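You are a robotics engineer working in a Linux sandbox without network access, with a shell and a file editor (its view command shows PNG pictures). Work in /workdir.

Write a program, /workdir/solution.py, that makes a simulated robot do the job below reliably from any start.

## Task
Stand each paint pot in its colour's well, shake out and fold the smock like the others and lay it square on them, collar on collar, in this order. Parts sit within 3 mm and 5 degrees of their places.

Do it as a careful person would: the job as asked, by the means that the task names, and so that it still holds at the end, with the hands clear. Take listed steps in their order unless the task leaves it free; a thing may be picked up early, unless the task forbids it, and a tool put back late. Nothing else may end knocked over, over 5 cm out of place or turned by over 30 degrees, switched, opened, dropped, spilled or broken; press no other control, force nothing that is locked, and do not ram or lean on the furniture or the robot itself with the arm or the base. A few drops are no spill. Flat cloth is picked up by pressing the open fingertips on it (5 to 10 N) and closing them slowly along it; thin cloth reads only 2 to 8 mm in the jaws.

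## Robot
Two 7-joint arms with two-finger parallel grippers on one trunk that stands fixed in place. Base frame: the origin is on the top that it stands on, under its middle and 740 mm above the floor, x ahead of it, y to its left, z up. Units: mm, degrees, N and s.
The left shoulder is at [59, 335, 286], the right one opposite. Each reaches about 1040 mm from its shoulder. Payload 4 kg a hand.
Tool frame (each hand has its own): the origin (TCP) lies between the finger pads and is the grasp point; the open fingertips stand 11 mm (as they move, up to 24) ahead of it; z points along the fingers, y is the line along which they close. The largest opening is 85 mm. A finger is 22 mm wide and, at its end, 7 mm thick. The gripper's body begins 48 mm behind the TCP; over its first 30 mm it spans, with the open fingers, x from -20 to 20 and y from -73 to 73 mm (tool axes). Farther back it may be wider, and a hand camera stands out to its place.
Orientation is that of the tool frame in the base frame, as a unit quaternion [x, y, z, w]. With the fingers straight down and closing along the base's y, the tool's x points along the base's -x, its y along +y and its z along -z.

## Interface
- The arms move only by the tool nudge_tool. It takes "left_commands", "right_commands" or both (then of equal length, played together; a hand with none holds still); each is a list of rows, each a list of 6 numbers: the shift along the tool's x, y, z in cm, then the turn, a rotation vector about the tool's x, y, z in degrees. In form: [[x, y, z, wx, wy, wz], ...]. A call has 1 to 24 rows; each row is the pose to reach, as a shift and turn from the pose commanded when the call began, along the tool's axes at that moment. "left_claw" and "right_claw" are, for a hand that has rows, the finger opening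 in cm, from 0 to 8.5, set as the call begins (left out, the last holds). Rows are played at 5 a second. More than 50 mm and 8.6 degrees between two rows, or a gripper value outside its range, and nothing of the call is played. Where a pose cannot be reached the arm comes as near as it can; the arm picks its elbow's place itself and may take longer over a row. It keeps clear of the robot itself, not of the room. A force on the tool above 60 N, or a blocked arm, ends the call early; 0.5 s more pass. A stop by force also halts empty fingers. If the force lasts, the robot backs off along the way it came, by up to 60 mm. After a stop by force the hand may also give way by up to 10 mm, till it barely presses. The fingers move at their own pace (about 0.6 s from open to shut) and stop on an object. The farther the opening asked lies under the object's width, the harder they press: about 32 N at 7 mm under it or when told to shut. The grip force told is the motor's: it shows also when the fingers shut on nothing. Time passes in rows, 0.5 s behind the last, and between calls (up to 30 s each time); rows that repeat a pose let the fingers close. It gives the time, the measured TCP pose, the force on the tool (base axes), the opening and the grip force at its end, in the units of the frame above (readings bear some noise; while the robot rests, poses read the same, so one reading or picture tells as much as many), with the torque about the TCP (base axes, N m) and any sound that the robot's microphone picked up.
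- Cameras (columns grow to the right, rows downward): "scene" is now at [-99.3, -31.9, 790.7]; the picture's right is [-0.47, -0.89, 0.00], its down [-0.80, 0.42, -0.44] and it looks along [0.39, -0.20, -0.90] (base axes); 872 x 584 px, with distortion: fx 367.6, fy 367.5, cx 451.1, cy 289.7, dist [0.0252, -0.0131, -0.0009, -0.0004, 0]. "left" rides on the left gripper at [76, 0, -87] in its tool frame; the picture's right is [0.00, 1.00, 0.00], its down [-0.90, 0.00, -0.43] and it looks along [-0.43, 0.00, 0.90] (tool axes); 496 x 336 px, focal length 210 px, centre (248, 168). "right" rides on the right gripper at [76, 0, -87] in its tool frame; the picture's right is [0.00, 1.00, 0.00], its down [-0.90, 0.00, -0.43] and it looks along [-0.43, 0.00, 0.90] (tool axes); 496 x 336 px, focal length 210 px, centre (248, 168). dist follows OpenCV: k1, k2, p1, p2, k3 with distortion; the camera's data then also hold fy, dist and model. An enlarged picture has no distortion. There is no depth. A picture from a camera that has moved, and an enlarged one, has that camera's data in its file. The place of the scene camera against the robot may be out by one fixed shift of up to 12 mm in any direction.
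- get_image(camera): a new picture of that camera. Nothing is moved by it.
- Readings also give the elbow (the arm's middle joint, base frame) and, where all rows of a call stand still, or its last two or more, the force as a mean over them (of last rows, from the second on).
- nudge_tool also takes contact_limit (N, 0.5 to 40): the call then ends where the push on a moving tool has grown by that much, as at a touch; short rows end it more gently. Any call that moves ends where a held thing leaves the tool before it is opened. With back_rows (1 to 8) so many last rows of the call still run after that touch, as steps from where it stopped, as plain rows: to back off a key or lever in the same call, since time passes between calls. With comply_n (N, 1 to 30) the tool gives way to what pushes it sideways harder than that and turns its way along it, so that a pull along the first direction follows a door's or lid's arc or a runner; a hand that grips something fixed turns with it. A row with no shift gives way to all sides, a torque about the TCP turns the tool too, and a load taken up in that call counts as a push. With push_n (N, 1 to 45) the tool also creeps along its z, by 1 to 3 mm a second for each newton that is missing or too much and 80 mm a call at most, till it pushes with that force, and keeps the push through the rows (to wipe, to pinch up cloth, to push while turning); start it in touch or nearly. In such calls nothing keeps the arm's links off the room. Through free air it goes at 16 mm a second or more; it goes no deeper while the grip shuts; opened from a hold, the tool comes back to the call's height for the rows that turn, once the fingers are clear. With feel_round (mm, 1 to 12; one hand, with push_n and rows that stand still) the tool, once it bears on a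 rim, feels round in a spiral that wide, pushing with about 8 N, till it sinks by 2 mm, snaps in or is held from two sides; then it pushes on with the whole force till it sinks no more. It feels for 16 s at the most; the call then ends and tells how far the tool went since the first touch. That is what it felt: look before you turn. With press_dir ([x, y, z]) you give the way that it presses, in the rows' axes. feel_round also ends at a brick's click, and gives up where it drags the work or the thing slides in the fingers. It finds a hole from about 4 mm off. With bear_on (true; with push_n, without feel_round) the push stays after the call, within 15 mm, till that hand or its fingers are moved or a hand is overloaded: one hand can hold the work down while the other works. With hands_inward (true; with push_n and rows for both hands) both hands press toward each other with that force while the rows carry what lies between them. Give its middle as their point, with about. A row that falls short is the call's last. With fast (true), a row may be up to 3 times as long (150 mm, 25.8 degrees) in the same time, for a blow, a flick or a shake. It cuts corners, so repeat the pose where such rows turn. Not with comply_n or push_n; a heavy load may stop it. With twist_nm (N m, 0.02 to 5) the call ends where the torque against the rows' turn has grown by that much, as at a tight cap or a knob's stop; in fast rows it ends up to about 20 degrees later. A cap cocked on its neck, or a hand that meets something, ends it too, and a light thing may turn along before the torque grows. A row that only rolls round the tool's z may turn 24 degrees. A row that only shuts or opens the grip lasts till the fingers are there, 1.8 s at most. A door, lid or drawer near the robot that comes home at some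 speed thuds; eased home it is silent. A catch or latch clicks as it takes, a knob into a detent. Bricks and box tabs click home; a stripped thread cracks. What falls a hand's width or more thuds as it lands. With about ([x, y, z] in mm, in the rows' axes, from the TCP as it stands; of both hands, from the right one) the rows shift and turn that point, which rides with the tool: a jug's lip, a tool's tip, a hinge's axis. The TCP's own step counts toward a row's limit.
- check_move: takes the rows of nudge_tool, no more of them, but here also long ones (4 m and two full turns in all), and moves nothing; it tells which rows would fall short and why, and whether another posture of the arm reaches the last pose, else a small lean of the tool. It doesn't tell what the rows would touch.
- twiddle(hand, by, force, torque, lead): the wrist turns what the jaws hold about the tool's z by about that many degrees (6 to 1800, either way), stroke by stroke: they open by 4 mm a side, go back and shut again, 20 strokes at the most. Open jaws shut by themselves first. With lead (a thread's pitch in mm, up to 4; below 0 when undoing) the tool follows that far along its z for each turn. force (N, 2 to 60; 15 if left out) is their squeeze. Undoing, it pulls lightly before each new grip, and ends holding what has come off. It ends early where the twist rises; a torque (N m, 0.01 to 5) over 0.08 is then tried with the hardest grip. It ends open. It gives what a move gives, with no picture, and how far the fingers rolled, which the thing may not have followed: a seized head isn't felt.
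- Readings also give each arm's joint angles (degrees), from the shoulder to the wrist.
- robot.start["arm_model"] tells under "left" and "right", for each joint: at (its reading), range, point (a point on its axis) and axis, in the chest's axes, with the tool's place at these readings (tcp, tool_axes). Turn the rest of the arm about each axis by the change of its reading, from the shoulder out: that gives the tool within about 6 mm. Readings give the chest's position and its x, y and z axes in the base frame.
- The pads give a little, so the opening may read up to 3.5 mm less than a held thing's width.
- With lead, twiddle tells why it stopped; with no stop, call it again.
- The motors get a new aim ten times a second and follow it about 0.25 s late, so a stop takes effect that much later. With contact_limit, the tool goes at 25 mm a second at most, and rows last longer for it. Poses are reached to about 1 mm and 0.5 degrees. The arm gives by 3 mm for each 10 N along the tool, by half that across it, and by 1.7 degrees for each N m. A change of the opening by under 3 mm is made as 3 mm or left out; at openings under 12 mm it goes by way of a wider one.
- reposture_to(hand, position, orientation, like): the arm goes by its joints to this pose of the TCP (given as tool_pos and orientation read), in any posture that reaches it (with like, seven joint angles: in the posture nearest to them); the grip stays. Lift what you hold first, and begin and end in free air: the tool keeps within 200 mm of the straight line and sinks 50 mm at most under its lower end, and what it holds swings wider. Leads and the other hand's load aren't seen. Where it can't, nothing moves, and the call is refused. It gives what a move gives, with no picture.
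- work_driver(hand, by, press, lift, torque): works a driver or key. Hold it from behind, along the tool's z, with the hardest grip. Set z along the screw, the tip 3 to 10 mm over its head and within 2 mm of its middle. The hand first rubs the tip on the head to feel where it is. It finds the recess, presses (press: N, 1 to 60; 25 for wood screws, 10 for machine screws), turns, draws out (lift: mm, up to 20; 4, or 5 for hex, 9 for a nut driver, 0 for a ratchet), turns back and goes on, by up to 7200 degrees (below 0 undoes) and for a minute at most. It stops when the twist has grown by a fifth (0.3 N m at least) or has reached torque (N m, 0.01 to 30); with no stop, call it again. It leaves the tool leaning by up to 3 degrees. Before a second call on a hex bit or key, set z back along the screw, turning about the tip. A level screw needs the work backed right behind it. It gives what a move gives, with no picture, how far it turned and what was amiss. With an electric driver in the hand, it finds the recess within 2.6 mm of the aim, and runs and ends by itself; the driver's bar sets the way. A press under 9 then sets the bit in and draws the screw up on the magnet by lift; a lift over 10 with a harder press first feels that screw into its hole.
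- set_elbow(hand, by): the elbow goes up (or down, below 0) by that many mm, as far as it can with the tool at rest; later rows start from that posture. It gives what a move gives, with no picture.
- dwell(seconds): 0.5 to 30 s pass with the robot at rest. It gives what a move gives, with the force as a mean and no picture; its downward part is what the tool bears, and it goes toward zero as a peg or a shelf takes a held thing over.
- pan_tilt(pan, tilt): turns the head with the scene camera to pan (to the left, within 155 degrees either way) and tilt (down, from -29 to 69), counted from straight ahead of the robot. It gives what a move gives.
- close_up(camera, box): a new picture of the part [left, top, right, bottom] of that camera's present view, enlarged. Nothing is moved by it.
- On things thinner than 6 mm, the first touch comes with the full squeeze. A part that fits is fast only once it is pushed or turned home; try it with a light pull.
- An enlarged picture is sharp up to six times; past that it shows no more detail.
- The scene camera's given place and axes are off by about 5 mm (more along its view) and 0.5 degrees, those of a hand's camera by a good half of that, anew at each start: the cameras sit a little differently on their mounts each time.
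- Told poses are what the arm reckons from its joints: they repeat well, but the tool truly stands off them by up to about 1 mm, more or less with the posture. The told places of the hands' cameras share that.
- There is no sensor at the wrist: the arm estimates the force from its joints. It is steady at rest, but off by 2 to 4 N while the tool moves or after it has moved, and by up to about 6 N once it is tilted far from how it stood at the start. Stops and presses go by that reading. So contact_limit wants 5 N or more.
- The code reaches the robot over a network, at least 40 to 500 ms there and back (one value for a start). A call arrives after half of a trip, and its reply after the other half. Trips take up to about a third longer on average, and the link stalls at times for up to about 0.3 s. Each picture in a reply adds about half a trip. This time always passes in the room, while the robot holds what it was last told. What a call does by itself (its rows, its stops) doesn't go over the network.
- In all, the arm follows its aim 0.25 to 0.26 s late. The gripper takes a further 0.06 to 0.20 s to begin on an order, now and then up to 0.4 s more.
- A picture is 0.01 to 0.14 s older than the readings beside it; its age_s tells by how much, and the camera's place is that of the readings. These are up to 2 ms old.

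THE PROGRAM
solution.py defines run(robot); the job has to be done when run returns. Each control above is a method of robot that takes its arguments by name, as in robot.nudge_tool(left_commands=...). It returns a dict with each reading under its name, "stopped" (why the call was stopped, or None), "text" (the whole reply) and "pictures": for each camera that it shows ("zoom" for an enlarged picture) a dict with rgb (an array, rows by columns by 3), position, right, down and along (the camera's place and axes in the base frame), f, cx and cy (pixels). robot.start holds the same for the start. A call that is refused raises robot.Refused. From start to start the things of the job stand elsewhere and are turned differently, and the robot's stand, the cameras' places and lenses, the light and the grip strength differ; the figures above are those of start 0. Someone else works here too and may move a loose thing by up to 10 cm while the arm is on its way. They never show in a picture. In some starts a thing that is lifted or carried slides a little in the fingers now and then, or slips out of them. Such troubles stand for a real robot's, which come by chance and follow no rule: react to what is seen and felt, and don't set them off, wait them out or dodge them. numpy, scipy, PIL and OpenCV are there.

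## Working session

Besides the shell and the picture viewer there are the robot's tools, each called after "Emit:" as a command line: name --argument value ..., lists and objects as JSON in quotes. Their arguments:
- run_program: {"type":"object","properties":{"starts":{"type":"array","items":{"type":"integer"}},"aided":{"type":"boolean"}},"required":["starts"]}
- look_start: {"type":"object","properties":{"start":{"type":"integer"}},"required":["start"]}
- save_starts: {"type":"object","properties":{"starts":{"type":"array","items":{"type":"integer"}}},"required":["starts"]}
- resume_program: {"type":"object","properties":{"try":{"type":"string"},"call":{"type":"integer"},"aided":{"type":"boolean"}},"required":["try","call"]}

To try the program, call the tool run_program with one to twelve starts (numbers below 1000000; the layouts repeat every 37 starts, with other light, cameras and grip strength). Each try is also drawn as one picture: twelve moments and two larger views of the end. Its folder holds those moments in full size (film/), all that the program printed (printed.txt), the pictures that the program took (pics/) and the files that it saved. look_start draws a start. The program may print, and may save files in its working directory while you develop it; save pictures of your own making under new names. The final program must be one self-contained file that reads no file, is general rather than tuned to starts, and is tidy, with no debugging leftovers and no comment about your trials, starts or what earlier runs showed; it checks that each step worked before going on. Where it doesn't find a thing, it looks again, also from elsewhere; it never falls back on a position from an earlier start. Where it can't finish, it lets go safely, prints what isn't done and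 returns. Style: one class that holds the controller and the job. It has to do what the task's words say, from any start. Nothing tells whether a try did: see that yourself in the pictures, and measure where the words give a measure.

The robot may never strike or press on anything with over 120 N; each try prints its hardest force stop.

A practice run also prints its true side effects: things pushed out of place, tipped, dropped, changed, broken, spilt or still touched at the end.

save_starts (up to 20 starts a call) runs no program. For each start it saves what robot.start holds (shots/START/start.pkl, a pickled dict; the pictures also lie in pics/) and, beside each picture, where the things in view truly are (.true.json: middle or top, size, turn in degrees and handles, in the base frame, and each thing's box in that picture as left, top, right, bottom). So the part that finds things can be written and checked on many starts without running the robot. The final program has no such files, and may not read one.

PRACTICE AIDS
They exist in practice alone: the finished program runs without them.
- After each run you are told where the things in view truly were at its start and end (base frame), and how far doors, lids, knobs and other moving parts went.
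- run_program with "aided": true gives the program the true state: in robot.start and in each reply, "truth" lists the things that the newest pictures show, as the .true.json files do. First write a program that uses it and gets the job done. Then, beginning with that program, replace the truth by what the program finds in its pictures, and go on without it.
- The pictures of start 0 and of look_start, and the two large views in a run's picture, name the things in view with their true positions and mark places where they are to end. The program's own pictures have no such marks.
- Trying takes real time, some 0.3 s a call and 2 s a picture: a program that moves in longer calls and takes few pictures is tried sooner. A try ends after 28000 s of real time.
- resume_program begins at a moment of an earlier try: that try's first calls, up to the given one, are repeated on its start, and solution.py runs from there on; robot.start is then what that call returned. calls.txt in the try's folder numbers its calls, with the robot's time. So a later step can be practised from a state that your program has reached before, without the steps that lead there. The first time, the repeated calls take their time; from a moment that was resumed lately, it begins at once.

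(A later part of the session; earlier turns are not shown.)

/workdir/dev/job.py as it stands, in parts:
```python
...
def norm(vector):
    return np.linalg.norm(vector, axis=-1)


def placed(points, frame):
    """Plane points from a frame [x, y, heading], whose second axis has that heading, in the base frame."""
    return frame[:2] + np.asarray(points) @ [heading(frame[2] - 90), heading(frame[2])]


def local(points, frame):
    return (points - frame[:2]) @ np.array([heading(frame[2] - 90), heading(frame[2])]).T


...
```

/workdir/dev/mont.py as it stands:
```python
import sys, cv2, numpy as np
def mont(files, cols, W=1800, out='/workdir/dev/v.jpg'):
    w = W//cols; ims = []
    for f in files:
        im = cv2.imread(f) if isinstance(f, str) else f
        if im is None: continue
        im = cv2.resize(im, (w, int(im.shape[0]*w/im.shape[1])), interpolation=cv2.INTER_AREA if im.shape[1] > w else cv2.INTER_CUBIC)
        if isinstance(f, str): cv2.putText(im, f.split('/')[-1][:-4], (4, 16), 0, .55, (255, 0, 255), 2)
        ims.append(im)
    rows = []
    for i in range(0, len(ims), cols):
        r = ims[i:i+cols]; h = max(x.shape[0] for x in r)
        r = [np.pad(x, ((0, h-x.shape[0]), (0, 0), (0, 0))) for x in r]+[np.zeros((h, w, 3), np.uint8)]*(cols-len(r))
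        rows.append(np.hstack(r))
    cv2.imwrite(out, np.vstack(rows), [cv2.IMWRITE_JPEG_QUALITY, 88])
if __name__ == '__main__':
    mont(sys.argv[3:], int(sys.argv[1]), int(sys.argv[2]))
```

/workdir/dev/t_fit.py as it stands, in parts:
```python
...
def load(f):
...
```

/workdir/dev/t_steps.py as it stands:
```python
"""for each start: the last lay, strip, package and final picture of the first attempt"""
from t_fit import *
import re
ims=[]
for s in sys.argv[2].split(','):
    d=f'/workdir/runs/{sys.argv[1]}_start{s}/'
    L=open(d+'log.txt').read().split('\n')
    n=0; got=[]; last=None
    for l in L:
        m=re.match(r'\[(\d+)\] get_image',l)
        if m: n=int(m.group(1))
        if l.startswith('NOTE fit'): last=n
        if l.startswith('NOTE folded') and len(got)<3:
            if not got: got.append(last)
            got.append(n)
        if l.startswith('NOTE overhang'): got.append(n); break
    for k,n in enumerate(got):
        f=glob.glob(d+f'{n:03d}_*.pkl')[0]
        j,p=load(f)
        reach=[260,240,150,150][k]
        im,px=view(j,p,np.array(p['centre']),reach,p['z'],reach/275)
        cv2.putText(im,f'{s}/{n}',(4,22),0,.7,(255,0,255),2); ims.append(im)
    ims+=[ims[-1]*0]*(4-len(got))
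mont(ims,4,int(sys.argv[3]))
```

Emit:
run_program --starts '[113,114,116,118,121,122,123,124,125,126,127,133]' --aided true

```text
start 113: the program ran to its end; ended at 1317 s after 608 calls; force stops 0; side effects: none; picture: runs/047_start113/film.png
truly, at the start (base frame, mm): paint pot middle [436.0, 189.0, 23.0], turned -164.0 degrees; paint pot middle [512.0, 49.0, 32.0], turned 111.0 degrees; paint pot middle [415.0, -53.0, 32.0], turned 100.0 degrees; paint pot middle [495.0, -78.0, 32.0], turned -170.0 degrees; paint pot middle [438.0, 49.0, 32.0], turned 51.0 degrees; yellow painting smock middle [68.0, -746.0, 32.0], its own corners (two of the hem, then the upper outer ends) [[73.0, -825.0, 1.0], [64.0, -753.0, 1.0], [166.0, -696.0, 1.0], [-9.0, -801.0, 1.0]], the middle of its top edge [89.0, -662.0, 5.0], 21% lying open; folded smock middle [408.0, -708.0, 40.0], turned 94.0 degrees; pots board middle [370.0, 15.0, 5.0], turned 90.0 degrees; folded smock middle [396.0, -714.0, 19.0], turned 91.0 degrees; beech pot holder middle [288.0, 15.0, 18.0], turned 90.0 degrees; smock board middle [403.0, -713.0, 5.0], turned 92.0 degrees
truly, at the end (base frame, mm): paint pot middle [261.0, -44.0, 40.0], turned -164.0 degrees; paint pot middle [261.0, 15.0, 40.0], turned 126.0 degrees; paint pot middle [260.0, 72.0, 40.0], turned 115.0 degrees; paint pot middle [321.0, -43.0, 40.0], turned -154.0 degrees; paint pot middle [320.0, 73.0, 40.0], turned 52.0 degrees; yellow painting smock middle [339.0, -344.0, 8.0], its own corners (two of the hem, then the upper outer ends) [[286.0, -117.0, 7.0], [442.0, -126.0, 2.0], [551.0, -437.0, 1.0], [347.0, -439.0, 6.0]], the middle of its top edge [325.0, -501.0, 2.0], 68% lying open
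LATE

start 114: the program ran to its end; ended at 608 s after 329 calls; force stops 0; side effects: none; picture: runs/047_start114/film.png
truly, at the start (base frame, mm): paint pot middle [451.0, 194.0, 23.0], turned -176.0 degrees; paint pot middle [480.0, -81.0, 32.0], turned -54.0 degrees; paint pot middle [386.0, -31.0, 32.0], turned 154.0 degrees; paint pot middle [507.0, 68.0, 32.0], turned -87.0 degrees; paint pot middle [432.0, 49.0, 32.0], turned -101.0 degrees; yellow painting smock middle [67.0, -747.0, 32.0], its own corners (two of the hem, then the upper outer ends) [[97.0, -820.0, 1.0], [66.0, -755.0, 1.0], [144.0, -668.0, 1.0], [12.0, -824.0, 1.0]], the middle of its top edge [61.0, -661.0, 5.0], 20% lying open; pots board middle [370.0, 15.0, 5.0], turned 90.0 degrees; folded smock middle [404.0, -736.0, 40.0], turned 97.0 degrees; folded smock middle [392.0, -745.0, 19.0], turned 94.0 degrees; beech pot holder middle [288.0, 15.0, 18.0], turned 90.0 degrees; smock board middle [399.0, -741.0, 5.0], turned 96.0 degrees
truly, at the end (base frame, mm): paint pot middle [260.0, -44.0, 40.0], turned 169.0 degrees; paint pot middle [260.0, 15.0, 40.0], turned -24.0 degrees; paint pot middle [260.0, 73.0, 40.0], turned 170.0 degrees; paint pot middle [320.0, -42.0, 40.0], turned -88.0 degrees; paint pot middle [320.0, 74.0, 40.0], turned -101.0 degrees; yellow painting smock middle [415.0, -727.0, 65.0], its own corners (two of the hem, then the upper outer ends) [[305.0, -810.0, 62.0], [355.0, -692.0, 57.0], [360.0, -659.0, 62.0], [382.0, -705.0, 84.0]], the middle of its top edge [302.0, -739.0, 52.0], 28% lying open
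Done.

start 116: the program ran to its end; ended at 560 s after 331 calls; force stops 0; side effects: none; picture: runs/047_start116/film.png
truly, at the start (base frame, mm): paint pot middle [446.0, 151.0, 23.0], turned -121.0 degrees; paint pot middle [505.0, -61.0, 32.0], turned -31.0 degrees; paint pot middle [415.0, -53.0, 32.0], turned 100.0 degrees; paint pot middle [482.0, 81.0, 32.0], turned -6.0 degrees; paint pot middle [489.0, 18.0, 32.0], turned -139.0 degrees; yellow painting smock middle [106.0, -756.0, 32.0], its own corners (two of the hem, then the upper outer ends) [[106.0, -835.0, 1.0], [102.0, -762.0, 1.0], [207.0, -711.0, 1.0], [26.0, -806.0, 1.0]], the middle of its top edge [132.0, -673.0, 5.0], 20% lying open; pots board middle [370.0, 15.0, 5.0], turned 90.0 degrees; beech pot holder middle [288.0, 15.0, 18.0], turned 90.0 degrees; folded smock middle [406.0, -733.0, 40.0], turned 105.0 degrees; folded smock middle [396.0, -745.0, 19.0], turned 102.0 degrees; smock board middle [402.0, -738.0, 5.0], turned 103.0 degrees
truly, at the end (base frame, mm): paint pot middle [261.0, -44.0, 40.0], turned -121.0 degrees; paint pot middle [261.0, 15.0, 40.0], turned -3.0 degrees; paint pot middle [261.0, 72.0, 40.0], turned 115.0 degrees; paint pot middle [321.0, -44.0, 40.0], turned -20.0 degrees; paint pot middle [321.0, 73.0, 40.0], turned -140.0 degrees; yellow painting smock middle [410.0, -729.0, 64.0], its own corners (two of the hem, then the upper outer ends) [[312.0, -776.0, 61.0], [318.0, -699.0, 62.0], [365.0, -685.0, 61.0], [350.0, -714.0, 83.0]], the middle of its top edge [304.0, -750.0, 52.0], 26% lying open
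Done.

start 118: the program ran to its end; ended at 573 s after 330 calls; force stops 0; side effects: none; picture: runs/047_start118/film.png
truly, at the start (base frame, mm): paint pot middle [359.0, 353.0, 23.0], turned 92.0 degrees; paint pot middle [401.0, 227.0, 32.0], turned -164.0 degrees; paint pot middle [408.0, 82.0, 32.0], turned 15.0 degrees; paint pot middle [507.0, 68.0, 32.0], turned 36.0 degrees; paint pot middle [383.0, 143.0, 32.0], turned 176.0 degrees; yellow painting smock middle [95.0, -615.0, 32.0], its own corners (two of the hem, then the upper outer ends) [[74.0, -691.0, 1.0], [89.0, -620.0, 1.0], [205.0, -601.0, 1.0], [4.0, -642.0, 1.0]], the middle of its top edge [143.0, -543.0, 5.0], 20% lying open; pots board middle [370.0, 165.0, 5.0], turned 90.0 degrees; beech pot holder middle [288.0, 165.0, 18.0], turned 90.0 degrees
truly, at the end (base frame, mm): paint pot middle [259.0, 106.0, 40.0], turned 46.0 degrees; paint pot middle [259.0, 165.0, 40.0], turned -149.0 degrees; paint pot middle [257.0, 224.0, 40.0], turned 15.0 degrees; paint pot middle [318.0, 107.0, 40.0], turned 20.0 degrees; paint pot middle [319.0, 224.0, 40.0], turned 176.0 degrees; yellow painting smock middle [402.0, -580.0, 63.0], its own corners (two of the hem, then the upper outer ends) [[316.0, -682.0, 56.0], [306.0, -540.0, 56.0], [324.0, -517.0, 70.0], [359.0, -579.0, 62.0]], the middle of its top edge [294.0, -607.0, 52.0], 30% lying open; folded smock middle [397.0, -585.0, 40.0], turned 106.0 degrees; folded smock middle [387.0, -597.0, 19.0], turned 103.0 degrees; smock board middle [393.0, -591.0, 5.0], turned 105.0 degrees
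Done.

start 121: the program ran to its end; ended at 684 s after 342 calls; force stops 0; side effects: none; picture: runs/047_start121/film.png
truly, at the start (base frame, mm): paint pot middle [356.0, 285.0, 23.0], turned 135.0 degrees; paint pot middle [382.0, 81.0, 32.0], turned 75.0 degrees; paint pot middle [315.0, 47.0, 32.0], turned 100.0 degrees; paint pot middle [404.0, 211.0, 32.0], turned 38.0 degrees; paint pot middle [409.0, -22.0, 18.0], turned 0.0 degrees; yellow painting smock middle [-19.0, -632.0, 32.0], its own corners (two of the hem, then the upper outer ends) [[-44.0, -707.0, 1.0], [-25.0, -636.0, 1.0], [92.0, -623.0, 1.0], [-111.0, -653.0, 1.0]], the middle of its top edge [34.0, -563.0, 5.0], 21% lying open; folded smock middle [304.0, -601.0, 40.0], turned 86.0 degrees; pots board middle [270.0, 115.0, 5.0], turned 90.0 degrees; folded smock middle [294.0, -601.0, 19.0], turned 84.0 degrees; smock board middle [298.0, -605.0, 5.0], turned 85.0 degrees; beech pot holder middle [188.0, 115.0, 18.0], turned 90.0 degrees
truly, at the end (base frame, mm): paint pot middle [160.0, 58.0, 40.0], turned 152.0 degrees; paint pot middle [158.0, 117.0, 40.0], turned 106.0 degrees; paint pot middle [158.0, 174.0, 40.0], turned 57.0 degrees; paint pot middle [219.0, 60.0, 40.0], turned 25.0 degrees; paint pot middle [217.0, 176.0, 40.0], turned -137.0 degrees; yellow painting smock middle [323.0, -604.0, 63.0], its own corners (two of the hem, then the upper outer ends) [[213.0, -638.0, 58.0], [220.0, -561.0, 63.0], [264.0, -552.0, 63.0], [316.0, -575.0, 71.0]], the middle of its top edge [217.0, -605.0, 56.0], 26% lying open
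Done.

start 122: the program ran to its end; ended at 708 s after 361 calls; force stops 0; side effects: none; picture: runs/047_start122/film.png
truly, at the start (base frame, mm): paint pot middle [304.0, 198.0, 23.0], turned 107.0 degrees; paint pot middle [411.0, -73.0, 32.0], turned 77.0 degrees; paint pot middle [303.0, 0.0, 32.0], turned -161.0 degrees; paint pot middle [459.0, 79.0, 19.0], turned -94.0 degrees; paint pot middle [354.0, 66.0, 32.0], turned -77.0 degrees; yellow painting smock middle [-2.0, -748.0, 32.0], its own corners (two of the hem, then the upper outer ends) [[-19.0, -825.0, 1.0], [-8.0, -753.0, 1.0], [106.0, -726.0, 1.0], [-91.0, -780.0, 1.0]], the middle of its top edge [41.0, -673.0, 5.0], 21% lying open; folded smock middle [297.0, -730.0, 40.0], turned 90.0 degrees; folded smock middle [287.0, -732.0, 19.0], turned 87.0 degrees; smock board middle [292.0, -734.0, 5.0], turned 89.0 degrees; pots board middle [270.0, 15.0, 5.0], turned 90.0 degrees
truly, at the end (base frame, mm): paint pot middle [157.0, -42.0, 40.0], turned 120.0 degrees; paint pot middle [155.0, 16.0, 40.0], turned 122.0 degrees; paint pot middle [155.0, 75.0, 40.0], turned -147.0 degrees; paint pot middle [216.0, -43.0, 40.0], turned 123.0 degrees; paint pot middle [215.0, 75.0, 40.0], turned -93.0 degrees; yellow painting smock middle [307.0, -719.0, 64.0], its own corners (two of the hem, then the upper outer ends) [[214.0, -764.0, 66.0], [232.0, -676.0, 65.0], [250.0, -676.0, 68.0], [239.0, -713.0, 72.0]], the middle of its top edge [193.0, -711.0, 52.0], 29% lying open
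Done.

start 123: the program ran to its end; ended at 803 s after 391 calls; force stops 0; side effects: none; picture: runs/047_start123/film.png
truly, at the start (base frame, mm): paint pot middle [400.0, 258.0, 19.0], turned 10.0 degrees; paint pot middle [490.0, 59.0, 32.0], turned -112.0 degrees; paint pot middle [415.0, 47.0, 32.0], turned 100.0 degrees; paint pot middle [482.0, 149.0, 32.0], turned 125.0 degrees; paint pot middle [415.0, 115.0, 32.0], turned 150.0 degrees; yellow painting smock middle [94.0, -647.0, 32.0], its own corners (two of the hem, then the upper outer ends) [[79.0, -725.0, 1.0], [88.0, -652.0, 1.0], [202.0, -623.0, 1.0], [6.0, -681.0, 1.0]], the middle of its top edge [136.0, -571.0, 5.0], 21% lying open; pots board middle [370.0, 115.0, 5.0], turned 90.0 degrees; beech pot holder middle [288.0, 115.0, 18.0], turned 90.0 degrees
truly, at the end (base frame, mm): paint pot middle [257.0, 57.0, 40.0], turned 57.0 degrees; paint pot middle [259.0, 116.0, 40.0], turned -96.0 degrees; paint pot middle [258.0, 173.0, 40.0], turned 100.0 degrees; paint pot middle [319.0, 57.0, 40.0], turned 125.0 degrees; paint pot middle [318.0, 174.0, 40.0], turned 141.0 degrees; yellow painting smock middle [403.0, -637.0, 63.0], its own corners (two of the hem, then the upper outer ends) [[312.0, -689.0, 67.0], [334.0, -591.0, 60.0], [331.0, -577.0, 58.0], [352.0, -631.0, 69.0]], the middle of its top edge [281.0, -652.0, 52.0], 30% lying open; folded smock middle [393.0, -638.0, 40.0], turned 94.0 degrees
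Done.

start 124: the program ran to its end; ended at 778 s after 406 calls; force stops 0; side effects: none; picture: runs/047_start124/film.png
truly, at the start (base frame, mm): paint pot middle [263.0, 240.0, 23.0], turned -1.0 degrees; paint pot middle [400.0, 36.0, 32.0], turned -79.0 degrees; paint pot middle [385.0, -75.0, 18.0], turned 4.0 degrees; paint pot middle [382.0, 99.0, 32.0], turned 125.0 degrees; paint pot middle [315.0, 65.0, 32.0], turned 150.0 degrees; yellow painting smock middle [-29.0, -670.0, 32.0], its own corners (two of the hem, then the upper outer ends) [[-40.0, -749.0, 1.0], [-34.0, -676.0, 1.0], [78.0, -641.0, 1.0], [-115.0, -709.0, 1.0]], the middle of its top edge [10.0, -593.0, 5.0], 21% lying open; folded smock middle [306.0, -709.0, 40.0], turned 95.0 degrees; folded smock middle [294.0, -716.0, 19.0], turned 92.0 degrees; smock board middle [301.0, -714.0, 5.0], turned 94.0 degrees; pots board middle [270.0, 65.0, 5.0], turned 90.0 degrees
truly, at the end (base frame, mm): paint pot middle [157.0, 8.0, 40.0], turned -32.0 degrees; paint pot middle [158.0, 65.0, 40.0], turned -48.0 degrees; paint pot middle [157.0, 124.0, 40.0], turned -158.0 degrees; paint pot middle [217.0, 8.0, 40.0], turned 124.0 degrees; paint pot middle [218.0, 124.0, 40.0], turned 165.0 degrees; yellow painting smock middle [313.0, -697.0, 66.0], its own corners (two of the hem, then the upper outer ends) [[217.0, -746.0, 56.0], [258.0, -645.0, 53.0], [248.0, -636.0, 62.0], [252.0, -721.0, 69.0]], the middle of its top edge [198.0, -697.0, 52.0], 28% lying open
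Done.

start 125: the program ran to its end; ended at 792 s after 396 calls; force stops 0; side effects: none; picture: runs/047_start125/film.png
truly, at the start (base frame, mm): paint pot middle [391.0, 155.0, 19.0], turned 6.0 degrees; paint pot middle [516.0, -11.0, 32.0], turned -74.0 degrees; paint pot middle [510.0, -129.0, 19.0], turned -179.0 degrees; paint pot middle [511.0, 64.0, 32.0], turned -150.0 degrees; paint pot middle [419.0, -12.0, 32.0], turned -49.0 degrees; yellow painting smock middle [104.0, -760.0, 32.0], its own corners (two of the hem, then the upper outer ends) [[107.0, -839.0, 1.0], [100.0, -767.0, 1.0], [203.0, -711.0, 1.0], [26.0, -814.0, 1.0]], the middle of its top edge [127.0, -677.0, 5.0], 21% lying open; folded smock middle [387.0, -671.0, 40.0], turned 87.0 degrees; folded smock middle [377.0, -671.0, 19.0], turned 84.0 degrees; smock board middle [381.0, -676.0, 5.0], turned 85.0 degrees; pots board middle [370.0, 15.0, 5.0], turned 90.0 degrees; beech pot holder middle [288.0, 15.0, 18.0], turned 90.0 degrees
truly, at the end (base frame, mm): paint pot middle [258.0, -42.0, 40.0], turned 56.0 degrees; paint pot middle [257.0, 16.0, 40.0], turned -43.0 degrees; paint pot middle [257.0, 74.0, 40.0], turned -57.0 degrees; paint pot middle [318.0, -43.0, 40.0], turned -146.0 degrees; paint pot middle [317.0, 74.0, 40.0], turned -35.0 degrees; yellow painting smock middle [396.0, -669.0, 64.0], its own corners (two of the hem, then the upper outer ends) [[292.0, -724.0, 58.0], [342.0, -604.0, 63.0], [356.0, -583.0, 70.0], [356.0, -638.0, 75.0]], the middle of its top edge [286.0, -648.0, 52.0], 29% lying open; folded smock middle [384.0, -668.0, 40.0], turned 86.0 degrees; folded smock middle [374.0, -668.0, 19.0], turned 83.0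 degrees
Done.

start 126: the program ran to its end; ended at 799 s after 406 calls; force stops 0; side effects: none; picture: runs/047_start126/film.png
truly, at the start (base frame, mm): paint pot middle [354.0, 149.0, 23.0], turned 57.0 degrees; paint pot middle [423.0, -30.0, 32.0], turned -94.0 degrees; paint pot middle [460.0, -104.0, 32.0], turned -28.0 degrees; paint pot middle [516.0, 45.0, 19.0], turned 90.0 degrees; paint pot middle [365.0, -35.0, 32.0], turned 150.0 degrees; yellow painting smock middle [41.0, -785.0, 32.0], its own corners (two of the hem, then the upper outer ends) [[70.0, -859.0, 1.0], [40.0, -793.0, 1.0], [120.0, -707.0, 1.0], [-15.0, -861.0, 1.0]], the middle of its top edge [36.0, -699.0, 5.0], 20% lying open; pots board middle [320.0, -35.0, 5.0], turned 90.0 degrees; folded smock middle [372.0, -779.0, 40.0], turned 93.0 degrees; beech pot holder middle [238.0, -35.0, 18.0], turned 90.0 degrees; folded smock middle [361.0, -785.0, 19.0], turned 91.0 degrees; smock board middle [368.0, -784.0, 5.0], turned 92.0 degrees
truly, at the end (base frame, mm): paint pot middle [211.0, -94.0, 40.0], turned 56.0 degrees; paint pot middle [211.0, -36.0, 40.0], turned -78.0 degrees; paint pot middle [211.0, 21.0, 40.0], turned -13.0 degrees; paint pot middle [271.0, -94.0, 40.0], turned 103.0 degrees; paint pot middle [270.0, 22.0, 40.0], turned 165.0 degrees; yellow painting smock middle [382.0, -777.0, 64.0], its own corners (two of the hem, then the upper outer ends) [[266.0, -871.0, 54.0], [298.0, -721.0, 56.0], [322.0, -700.0, 66.0], [359.0, -743.0, 82.0]], the middle of its top edge [273.0, -780.0, 52.0], 29% lying open
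Done.

start 127: the program ran to its end; ended at 1148 s after 566 calls; force stops 0; side effects: none; picture: runs/047_start127/film.png
truly, at the start (base frame, mm): paint pot middle [376.0, 251.0, 23.0], turned -27.0 degrees; paint pot middle [514.0, 85.0, 32.0], turned 41.0 degrees; paint pot middle [415.0, 47.0, 32.0], turned 100.0 degrees; paint pot middle [494.0, 186.0, 32.0], turned -157.0 degrees; paint pot middle [415.0, 115.0, 32.0], turned 150.0 degrees; yellow painting smock middle [98.0, -614.0, 32.0], its own corners (two of the hem, then the upper outer ends) [[106.0, -693.0, 1.0], [95.0, -621.0, 1.0], [195.0, -561.0, 1.0], [24.0, -672.0, 1.0]], the middle of its top edge [117.0, -530.0, 5.0], 21% lying open; pots board middle [370.0, 115.0, 5.0], turned 90.0 degrees; beech pot holder middle [288.0, 115.0, 18.0], turned 90.0 degrees
truly, at the end (base frame, mm): paint pot middle [259.0, 57.0, 40.0], turned -28.0 degrees; paint pot middle [259.0, 116.0, 40.0], turned 56.0 degrees; paint pot middle [259.0, 174.0, 40.0], turned 100.0 degrees; paint pot middle [318.0, 56.0, 40.0], turned -157.0 degrees; paint pot middle [319.0, 173.0, 40.0], turned 165.0 degrees; yellow painting smock middle [409.0, -620.0, 65.0], its own corners (two of the hem, then the upper outer ends) [[305.0, -654.0, 52.0], [360.0, -559.0, 55.0], [356.0, -542.0, 52.0], [361.0, -592.0, 74.0]], the middle of its top edge [291.0, -607.0, 52.0], 28% lying open; folded smock middle [396.0, -621.0, 40.0], turned 81.0 degrees
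Done.

start 133: the program ran to its end; ended at 1476 s after 732 calls; force stops 0; side effects: none; picture: runs/047_start133/film.png
truly, at the start (base frame, mm): paint pot middle [351.0, 61.0, 18.0], turned -6.0 degrees; paint pot middle [464.0, -116.0, 18.0], turned -86.0 degrees; paint pot middle [347.0, -156.0, 32.0], turned -144.0 degrees; paint pot middle [465.0, -24.0, 19.0], turned 98.0 degrees; paint pot middle [280.0, -98.0, 32.0], turned -90.0 degrees; yellow painting smock middle [-34.0, -864.0, 32.0], its own corners (two of the hem, then the upper outer ends) [[-1.0, -936.0, 1.0], [-35.0, -871.0, 1.0], [40.0, -782.0, 1.0], [-86.0, -942.0, 1.0]], the middle of its top edge [-43.0, -778.0, 5.0], 20% lying open; folded smock middle [300.0, -748.0, 40.0], turned 84.0 degrees; folded smock middle [290.0, -745.0, 19.0], turned 81.0 degrees; smock board middle [295.0, -752.0, 5.0], turned 83.0 degrees; pots board middle [270.0, -85.0, 5.0], turned 90.0 degrees; beech pot holder middle [188.0, -85.0, 18.0], turned 90.0 degrees
truly, at the end (base frame, mm): paint pot middle [161.0, -137.0, 40.0], turned -82.0 degrees; paint pot middle [160.0, -79.0, 40.0], turned -77.0 degrees; paint pot middle [159.0, -22.0, 40.0], turned -126.0 degrees; paint pot middle [221.0, -136.0, 40.0], turned 166.0 degrees; paint pot middle [218.0, -21.0, 40.0], turned -73.0 degrees; yellow painting smock middle [311.0, -751.0, 64.0], its own corners (two of the hem, then the upper outer ends) [[209.0, -797.0, 52.0], [264.0, -685.0, 60.0], [253.0, -675.0, 52.0], [258.0, -717.0, 70.0]], the middle of its top edge [189.0, -745.0, 52.0], 29% lying open; folded smock middle [300.0, -748.0, 40.0], turned 84.0 degrees; folded smock middle [290.0, -745.0, 19.0], turned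 82.0 degrees
Done.
```

```bash
cd /workdir; for s in 113 114 116 118 121 122 123 124 125 126 127 133; do echo "== $s"; grep -E "NOTE (fit|folded|overhang|trail)|LATE|Done|done" runs/047_start$s/log.txt | sed -E 's/NOTE fit \[[^]]*\] \[[^]]*\]/fit/' | cut -c1-160; done; cd dev; python show.py 4 2000 '047_start*/*_final'
```

```text
== 113
fit misfit 11.7 hem 180 neck 131 area 293 [ 6.7 87.  26.8 26.3 -7. ] True False
fit misfit 4.7 hem -94 neck 196 area 860 [ -0.3 158.5  92.4  -3.3   0.2] True False
fit misfit 5.6 hem 51 neck 69 area 976 [ 0.6 13.7  4.7 -8.5 -1. ] True True
fit misfit 4.0 hem 79 neck 73 area 1043 [ -1.  -13.7   0.8  -6.3  -3.2] False True
NOTE folded [ 467.5 -124.6  -90.8] [175.8 431.4] neck 12 bulge 4 fill 0.97
NOTE trail 2 0.157
NOTE folded [455.1 106.2 -91.7] [179.  212.5] neck -6 bulge 3 fill 0.96
NOTE folded [455.5 108.5 -91.8] [178.9 215.6] neck -6 bulge 3 fill 0.95
NOTE overhang [ 22.4 -12.3   7.6   8.3] neck [ -6. 101.] 4.8 [  1.4   4.  -11.2   4.  -17.  -17.   -5.4]
fit misfit 7.9 hem 137 neck -37 area 756 [  2.9  43.6 111.2  88.4   1.8] True False
fit misfit 7.3 hem 80 neck -32 area 700 [  2.3 -12.7 106.5  89.4   0.9] True False
fit misfit 8.1 hem -105 neck 107 area 569 [  3.1 169.6   2.7  81.7   3. ] True False
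fit misfit 7.4 hem -157 neck 207 area 692 [  2.4 221.9 102.6 -13.    1.4] True False
fit misfit 10.8 hem -35 neck 11 area 316 [  5.8 100.4  63.5  25.5  -6.9] True False
fit misfit 11.1 hem -88 neck 58 area 413 [  6.1 153.5  15.8 107.9   8.5] True False
fit misfit 6.2 hem -92 neck 226 area 965 [  1.2 157.4 121.8  -2.5   3.8] True False
fit misfit 4.5 hem -68 neck 219 area 1020 [ -0.5 132.8 115.1  -9.5  -0.8] True False
fit misfit 4.5 hem 84 neck 81 area 1037 [-0.5 -9.3 -7.3  1.9  6.1] False True
fit misfit 4.0 hem 90 neck 68 area 1077 [ -1.   -2.9   5.9 -14.7  -1.2] True True
== 114
fit misfit 10.0 hem 243 neck -22 area 297 [  5.  149.7  96.1 102.7  -0.5] True False
fit misfit 6.2 hem -75 neck 189 area 832 [  1.2 139.8  85.2  -8.9   0.7] True False
fit misfit 5.1 hem 58 neck 82 area 1002 [ 0.1  7.4 -8.  -5.8 -2.9] True True
fit misfit 3.0 hem 84 neck 87 area 1095 [ -2.   -8.5 -13.2 -15.1  -4.9] False True
NOTE folded [ 469.6 -114.4  -90.9] [178.  440.3] neck 11 bulge 3 fill 0.96
NOTE trail -17 0.203
NOTE folded [468.9 109.1 -86. ] [178.3 217.3] neck 8 bulge 2 fill 0.94
NOTE folded [467.8 107.9 -85.2] [178.8 215.8] neck 8 bulge 3 fill 0.95
NOTE overhang [ 6.6 -9.8  2.4  5.8] neck [  4. 105.] 4.6 [-14.4 -17.  -14.2  -8.  -19.  -21.   -7.2]
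== 116
fit misfit 11.7 hem 199 neck 137 area 296 [  6.7 105.9  33.1  34.4  -7. ] True False
fit misfit 3.4 hem -91 neck 210 area 922 [ -1.6 155.7 106.4  -5.7  -0.5] True False
fit misfit 5.0 hem 72 neck 55 area 1000 [ -0.   -6.6  19.  -10.3  -1.4] True True
fit misfit 3.4 hem 72 neck 78 area 1049 [ -1.6  -6.7  -3.8 -15.   -4.5] False True
NOTE folded [ 468.5 -120.5  -91.1] [165.8 437.1] neck 4 bulge 2 fill 0.97
NOTE trail -6 0.238
NOTE folded [464.6 107.2 -89.2] [164.8 210.8] neck -6 bulge 6 fill 0.96
NOTE folded [464.3 106.6 -89. ] [164.5 208.5] neck -5 bulge 4 fill 0.97
NOTE overhang [ 0.8  4.6 -3.8  0.4] neck [ 10. 107.] 5.2 [-16.4 -26.  -18.8  -8.  -13.  -23.   -9.1]
== 118
fit misfit 11.9 hem 197 neck 139 area 293 [  6.9 104.3  35.4  35.6  -7. ] True False
fit misfit 3.2 hem -95 neck 208 area 886 [ -1.8 159.7 104.1 -11.4  -3.4] True False
fit misfit 5.4 hem 63 neck 82 area 1002 [  0.4   1.8  -7.9 -11.2  -0.1] True True
fit misfit 3.3 hem 81 neck 87 area 1092 [ -1.7 -11.7 -13.  -15.5  -3.5] False True
NOTE folded [463.3  34.4 -91.3] [180.5 437. ] neck 6 bulge 4 fill 0.96
NOTE trail 3 0.241
NOTE folded [455.6 103.3 -91.1] [180.8 209.5] neck 4 bulge 4 fill 0.96
NOTE folded [455.9 105.9 -91.4] [180.8 212.2] neck 4 bulge 3 fill 0.95
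NOTE overhang [ 9.7 -0.5  5.3 -0.5] neck [  4. 111.] 5.6 [-11.3  -8.  -24.  -11.  -19.  -19.   -8.8]
== 121
fit misfit 10.9 hem -4 neck 30 area 291 [ 5.9 68.7 43.6 74.  -4.6] True False
fit misfit 4.3 hem -93 neck 201 area 878 [ -0.7 157.9  96.8  -2.   -3.6] True False
fit misfit 5.5 hem 59 neck 67 area 994 [ 0.5  5.6  6.7 -6.5 -1.3] True True
fit misfit 3.3 hem 82 neck 81 area 1072 [ -1.7 -10.7  -7.2 -13.5  -4.8] False True
NOTE folded [363.4 -22.1 -90.7] [166.7 434.3] neck 1 bulge 2 fill 0.97
NOTE trail 8 0.136
NOTE folded [356.9  27.1 -91.3] [165.4 209. ] neck -12 bulge 6 fill 0.94
NOTE folded [356.6  27.2 -91.4] [165.2 209. ] neck -12 bulge 5 fill 0.94
NOTE overhang [ -6.3 -11.2   6.3   4.2] neck [-16.  87.] 2.9 [-14.7 -23.  -27.  -11.   -7.   -3.   -6.4]
== 122
fit misfit 11.9 hem 199 neck 137 area 293 [  6.9 105.9  32.6  34.3  -7. ] True False
fit misfit 3.2 hem -92 neck 205 area 890 [ -1.8 157.2 101.2  -3.1  -3.5] True False
fit misfit 3.8 hem 54 neck 77 area 1011 [-1.2 11.  -2.6 -3.8 -1.2] True True
fit misfit 3.5 hem 81 neck 105 area 1105 [ -1.5 -11.7   1.1  -8.4  -4.6] False True
NOTE folded [ 365.3 -113.5  -90.4] [179.1 428.7] neck -9 bulge 7 fill 0.98
NOTE trail -1 0.244
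NOTE folded [358.4  34.2 -91.9] [181.  208.9] neck -13 bulge 1 fill 0.96
NOTE folded [358.9  33.9 -92.3] [180.8 208.5] neck -15 bulge 3 fill 0.96
NOTE overhang [ 6.4  3.  10.3  1.3] neck [ 14. 111.] 5.9 [-10.7 -10.8 -14.1  -4.2  -9.  -19.   -7.5]
== 123
fit misfit 12.0 hem -43 neck 46 area 291 [  7.  108.   27.8 181.5   6.9] True False
fit misfit 7.1 hem -56 neck 165 area 795 [  2.1 120.9  61.4 -10.1   1.5] True False
fit misfit 6.0 hem 59 neck 77 area 990 [ 1.   5.8 -3.4  7.8 -3.3] True True
fit misfit 3.4 hem 87 neck 92 area 1099 [ -1.6  -6.2 -11.9 -11.7  -4.1] False True
NOTE folded [465.2 -17.  -91. ] [182.2 434.1] neck 6 bulge 9 fill 0.96
NOTE trail 2 0.175
NOTE folded [459.2 101.7 -93. ] [183.4 211.9] neck 1 bulge 3 fill 0.95
NOTE folded [459.  102.1 -92.8] [183.7 212. ] neck 1 bulge 4 fill 0.95
NOTE overhang [ 2.8  5.7  9.2 -0.7] neck [ -8. 115.] 7.4 [-11.8 -14.  -21.   -8.  -15.  -15.   -6.6]
== 124
fit misfit 12.5 hem 142 neck -31 area 296 [  7.5  48.7 104.6 166.3   4.9] True False
fit misfit 7.4 hem -75 neck 176 area 789 [  2.4 140.4  72.3  -4.4   5.3] True False
fit misfit 8.2 hem 59 neck 82 area 936 [ 3.2  6.3 -8.4 -2.6 -4. ] True False
fit misfit 3.5 hem 51 neck 102 area 1021 [ -1.5  14.3  -2.1 -12.   -0.2] False False
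fit misfit 3.3 hem 80 neck 106 area 1117 [ -1.7 -12.5   2.  -15.4  -4.7] True True
fit misfit 3.3 hem 84 neck 93 area 1094 [ -1.7  -9.1 -10.6 -14.3  -5.2] False True
NOTE folded [364.5 -57.5 -91.3] [173.1 436.8] neck 0 bulge 9 fill 0.96
NOTE trail 5 0.222
NOTE folded [353.6  32.  -93.2] [175.4 211.7] neck -6 bulge 3 fill 0.94
NOTE folded [354.1  31.7 -93.5] [175.4 211. ] neck -5 bulge 3 fill 0.94
NOTE overhang [ 6.8 -0.6  2.2 -0.4] neck [ 10. 115.] 5.7 [-14.2 -14.   -7.5  -8.  -13.  -15.   -8.3]
== 125
fit misfit 11.5 hem 206 neck 136 area 289 [  6.5 112.9  31.8  31.5  -7. ] True False
fit misfit 4.2 hem -90 neck 213 area 892 [ -0.8 154.7 108.7   0.7  -0.7] True False
fit misfit 3.9 hem 76 neck 64 area 1043 [ -1.1 -11.2  10.1 -15.7  -3.1] True True
fit misfit 3.9 hem 77 neck 74 area 1037 [ -1.1 -12.3  -0.   -6.1  -0.9] False True
NOTE folded [ 470.7 -119.4  -91.6] [173.4 433.7] neck 11 bulge 3 fill 0.96
NOTE trail -14 0.163
NOTE folded [467.2 110.2 -89.1] [173.7 214. ] neck 10 bulge 3 fill 0.95
NOTE folded [467.7 108.8 -89. ] [173.3 211. ] neck 11 bulge 6 fill 0.96
NOTE overhang [ 8.9 -2.4  6.1 10.4] neck [ 14. 109.] 6.0 [-10.6  -8.  -18.   -8.   -9.  -21.   -5.8]
== 126
fit misfit 10.9 hem -110 neck 124 area 296 [  5.9 175.3  20.5 -15.   -6.2] True False
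fit misfit 7.5 hem -73 neck 177 area 787 [  2.5 138.2  73.  -11.9   3.2] True False
fit misfit 6.4 hem 83 neck 66 area 983 [  1.4 -10.4   8.3  15.7  -1.5] True True
fit misfit 4.3 hem 81 neck 101 area 1084 [ -0.7 -12.   -3.3 -10.6   1.9] False True
fit misfit 4.2 hem 85 neck 78 area 1081 [ -0.8  -7.8  -4.1 -16.1   0.1] True True
fit misfit 4.4 hem 86 neck 71 area 1063 [ -0.6  -7.2   2.8 -13.   -2.9] False True
NOTE folded [ 416.  -177.1  -91.7] [169.4 439.6] neck 13 bulge 3 fill 0.96
NOTE trail -12 0.198
NOTE folded [419.4  61.7 -89.2] [168.4 218.1] neck 9 bulge 5 fill 0.94
NOTE folded [418.9  60.9 -89.2] [169.1 215.9] neck 7 bulge 4 fill 0.95
NOTE overhang [ 3.1 -9.  13.5  5. ] neck [  0. 103.] 7.0 [ -7.5  -7.7 -13.4  -5.5 -23.  -19.   -2.5]
== 127
fit misfit 11.9 hem 184 neck 123 area 298 [ 6.9 90.8 19.3 22.8 -3.1] True False
fit misfit 4.4 hem -82 neck 217 area 988 [ -0.6 146.8 113.2 -13.   -1.1] True False
fit misfit 5.7 hem 88 neck 90 area 1048 [  0.7  -4.9 -13.8  -1.   -5. ] False True
fit misfit 2.8 hem 98 neck 81 area 1096 [ -2.2   5.5  -7.1 -14.6  -4.3] True True
fit misfit 3.9 hem 86 neck 74 area 1046 [-1.1 -7.3 -0.3 -4.9 -4.5] False True
NOTE folded [463.4 -25.7 -90.5] [166.4 434.6] neck 6 bulge 6 fill 0.96
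NOTE trail 1 0.156
NOTE folded [456.1 104.9 -90.3] [171.7 215.9] neck 5 bulge 5 fill 0.93
NOTE folded [453.6 104.8 -89.5] [174.5 216.5] neck 6 bulge 6 fill 0.93
NOTE overhang [0.2 9.3 8.2 1.1] neck [-24. 115.] 6.7 [-11.7 -22.7 -26.1  -4.1   1.  -15.  -10. ]
fit misfit 9.2 hem 127 neck -37 area 677 [  4.2  33.9 110.8 151.3   4.3] True False
fit misfit 4.4 hem -95 neck 198 area 897 [ -0.6 159.8  94.3  -8.1   3.1] True False
fit misfit 4.5 hem -73 neck 216 area 1010 [ -0.5 138.  112.2  -8.9  -1.2] True False
fit misfit 4.4 hem 62 neck 75 area 1002 [-0.6  2.6 -1.  -7.7  0.4] False True
fit misfit 3.8 hem 90 neck 93 area 1120 [ -1.2  -2.8 -11.2 -15.6  -4.6] True True
fit misfit 3.8 hem 92 neck 85 area 1099 [ -1.2  -0.5 -10.6  -8.3  -4.4] False True
NOTE folded [462.7 -18.7 -90.1] [175.3 431.9] neck 6 bulge 14 fill 0.98
NOTE trail 2 0.178
NOTE folded [456.5 108.1 -92.3] [181.2 215.1] neck -0 bulge 3 fill 0.94
NOTE folded [457.5 108.2 -92.9] [180.4 213.8] neck -1 bulge 3 fill 0.94
NOTE overhang [2.2 5.4 7.2 3.9] neck [ -4. 113.] 7.3 [-13.8 -13.8  -8.2  -4.8 -19.  -17.   -8.3]
== 133
fit misfit 11.8 hem 189 neck 137 area 298 [ 6.8 96.2 33.4 32.6 -5.3] True False
fit misfit 4.2 hem -93 neck 203 area 841 [ -0.8 158.4  98.7   7.5  -3.1] True False
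fit misfit 4.1 hem 69 neck 73 area 1039 [ -0.9  -3.7   1.  -10.7  -2.2] True True
fit misfit 3.5 hem 79 neck 93 area 1092 [ -1.5 -13.8 -11.1  -9.4  -4.9] False True
NOTE folded [ 361.1 -196.8  -90.1] [181.4 432. ] neck 4 bulge 8 fill 0.97
NOTE folded [ 361.5 -192.   -90.4] [182.2 437.6] neck 4 bulge 8 fill 0.95
NOTE trail -21 0.204
NOTE folded [371.7  31.8 -87.5] [182.2 217.8] neck 1 bulge 2 fill 0.95
NOTE folded [372.1  30.4 -87.7] [181.8 215.6] neck -1 bulge 3 fill 0.96
NOTE overhang [15.5  6.7 20.5  7.3] neck [ 14. 115.] 6.5 [ -0.5  10.  -12.   -2.   -9.  -15.   -9.8]
fit misfit 11.5 hem 2 neck 3 area 307 [ 6.5 62.9 70.5 48.1  1.3] True False
fit misfit 4.6 hem 188 neck -21 area 661 [ -0.4  95.3  94.7 166.4   6.4] False False
fit misfit 5.2 hem -102 neck 199 area 814 [  0.2 167.4  95.2 -15.4   2.5] True False
fit misfit 8.3 hem -89 neck 158 area 815 [  3.3 153.6  54.   -6.5   2.5] True False
fit misfit 3.8 hem -95 neck 200 area 856 [ -1.2 159.9  96.3 -14.7  -0.5] True False
fit misfit 7.9 hem 40 neck 82 area 897 [ 2.9 24.6 -7.8 20.8  5.8] True True
fit misfit 6.7 hem 81 neck 105 area 1020 [  1.7 -12.4   1.3 -15.7   4.3] False False
fit misfit 4.3 hem 80 neck 79 area 1082 [ -0.7 -12.9  -4.5 -15.6  -4. ] True True
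fit misfit 3.4 hem 77 neck 92 area 1089 [ -1.6 -11.8 -12.2 -12.4  -3.8] False True
NOTE folded [ 354.4 -196.3  -88.7] [175.8 432.8] neck 1 bulge 8 fill 0.96
NOTE trail -3 0.233
NOTE folded [356.8  29.9 -89.7] [178.6 219.4] neck -3 bulge 5 fill 0.95
NOTE folded [356.5  28.5 -89.7] [180.8 216.4] neck -4 bulge 6 fill 0.95
NOTE overhang [-2.1 10.3 11.1  3.7] neck [-14. 119.] 6.8 [ -9.9 -17.  -23.2  -8.   -9.  -11.   -9.4]
```

View /workdir/dev/v.jpg

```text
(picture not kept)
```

```bash
cd /workdir/dev; cat > t_true.py <<'E'
from t_fit import *
for pat in sys.argv[1:]:
  for f in sorted(glob.glob('/workdir/runs/'+pat+'/*_final.pkl')):
    p=pickle.load(open(f,'rb'))
    t=[t for t in p['truth'] if 'lies_open' in t][0]; c=np.array(t['corners'])[:,:2]
    top=max([t for t in p['truth'] if t['name']=='folded smock'],key=lambda t:t['centre'][2])
    fr=np.r_[top['centre'][:2],top['yaw']+90]
    if top['centre'][2]<30: fr[:2]+=placed([-3,-11],np.r_[0,0,fr[2]]); fr[2]+=3
    q=local(c,fr); o=local(np.array(t['own_corners'])[:,:2],fr)
    print(f[14:-10],'sides',norm(c-np.roll(c,1,0)).round(),'corners',q.round().tolist(),'neck',local(np.array(t['neck'][:2]),fr).round(),'hem',o[:2].round().tolist(),t['lies_open'],t['top_z'])
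E
python t_true.py '047_*'; python t_steps.py 047 113,121,125,126,122 1600; cp v.jpg v1.jpg;  python show.py 5 2000 '047_start113/*_smock' '047_start133/*_smock'
```

```text
047_start113/276 sides [188. 177. 182. 213.] corners [[-91.0, -112.0], [86.0, -116.0], [119.0, 64.0], [-94.0, 76.0]] neck [-4. 90.] hem [[-49.0, 79.0], [113.0, 59.0]] 0.29 87.0
047_start114/283 sides [197. 165. 211. 188.] corners [[-86.0, -104.0], [78.0, -122.0], [95.0, 88.0], [-93.0, 94.0]] neck [ 5. 98.] hem [[-66.0, 104.0], [45.0, 39.0]] 0.28 89.0
047_start116/286 sides [161. 202. 166. 205.] corners [[71.0, -110.0], [86.0, 92.0], [-79.0, 108.0], [-90.0, -96.0]] neck [  9. 102.] hem [[-18.0, 100.0], [54.0, 74.0]] 0.25 89.0
047_start118/284 sides [191. 179. 209. 201.] corners [[-93.0, -96.0], [85.0, -116.0], [98.0, 93.0], [-103.0, 94.0]] neck [  8. 104.] hem [[-70.0, 104.0], [69.0, 75.0]] 0.3 85.0
047_start121/297 sides [198. 156. 205. 186.] corners [[-79.0, -119.0], [77.0, -117.0], [82.0, 88.0], [-105.0, 78.0]] neck [-9. 86.] hem [[-42.0, 89.0], [34.0, 84.0]] 0.26 83.0
047_start122/313 sides [185. 170. 230. 179.] corners [[-83.0, -103.0], [87.0, -110.0], [70.0, 120.0], [-104.0, 81.0]] neck [ 17. 104.] hem [[-38.0, 86.0], [50.0, 65.0]] 0.29 86.0
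047_start123/345 sides [182. 178. 215. 191.] corners [[-97.0, -95.0], [80.0, -112.0], [85.0, 103.0], [-106.0, 87.0]] neck [ -4. 113.] hem [[-45.0, 85.0], [52.0, 55.0]] 0.29 85.0
047_start124/358 sides [183. 171. 200. 200.] corners [[-90.0, -94.0], [81.0, -101.0], [101.0, 97.0], [-99.0, 89.0]] neck [ 14. 106.] hem [[-37.0, 92.0], [60.0, 42.0]] 0.28 89.0
047_start125/352 sides [169. 211. 201. 185.] corners [[72.0, -128.0], [100.0, 82.0], [-101.0, 88.0], [-94.0, -98.0]] neck [13. 99.] hem [[-62.0, 88.0], [61.0, 46.0]] 0.29 89.0
047_start126/361 sides [174. 194. 200. 203.] corners [[75.0, -116.0], [98.0, 77.0], [-100.0, 106.0], [-98.0, -97.0]] neck [ 1. 95.] hem [[-90.0, 107.0], [59.0, 67.0]] 0.29 87.0
047_start127/292 sides [194. 172. 220. 178.] corners [[-80.0, -114.0], [92.0, -108.0], [66.0, 111.0], [-109.0, 78.0]] neck [-18. 107.] hem [[-33.0, 76.0], [57.0, 41.0]] 0.28 90.0
047_start127/522 sides [189. 165. 218. 191.] corners [[-82.0, -106.0], [83.0, -116.0], [87.0, 102.0], [-104.0, 82.0]] neck [ -2. 105.] hem [[-47.0, 85.0], [56.0, 45.0]] 0.28 87.0
047_start133/369 sides [181. 211. 194. 206.] corners [[82.0, -120.0], [101.0, 89.0], [-93.0, 106.0], [-98.0, -100.0]] neck [ 16. 111.] hem [[-112.0, 82.0], [52.0, 46.0]] 0.33 86.0
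047_start133/684 sides [194. 172. 230. 186.] corners [[-96.0, -103.0], [75.0, -122.0], [76.0, 108.0], [-109.0, 90.0]] neck [-10. 110.] hem [[-60.0, 85.0], [59.0, 43.0]] 0.3 85.0
```

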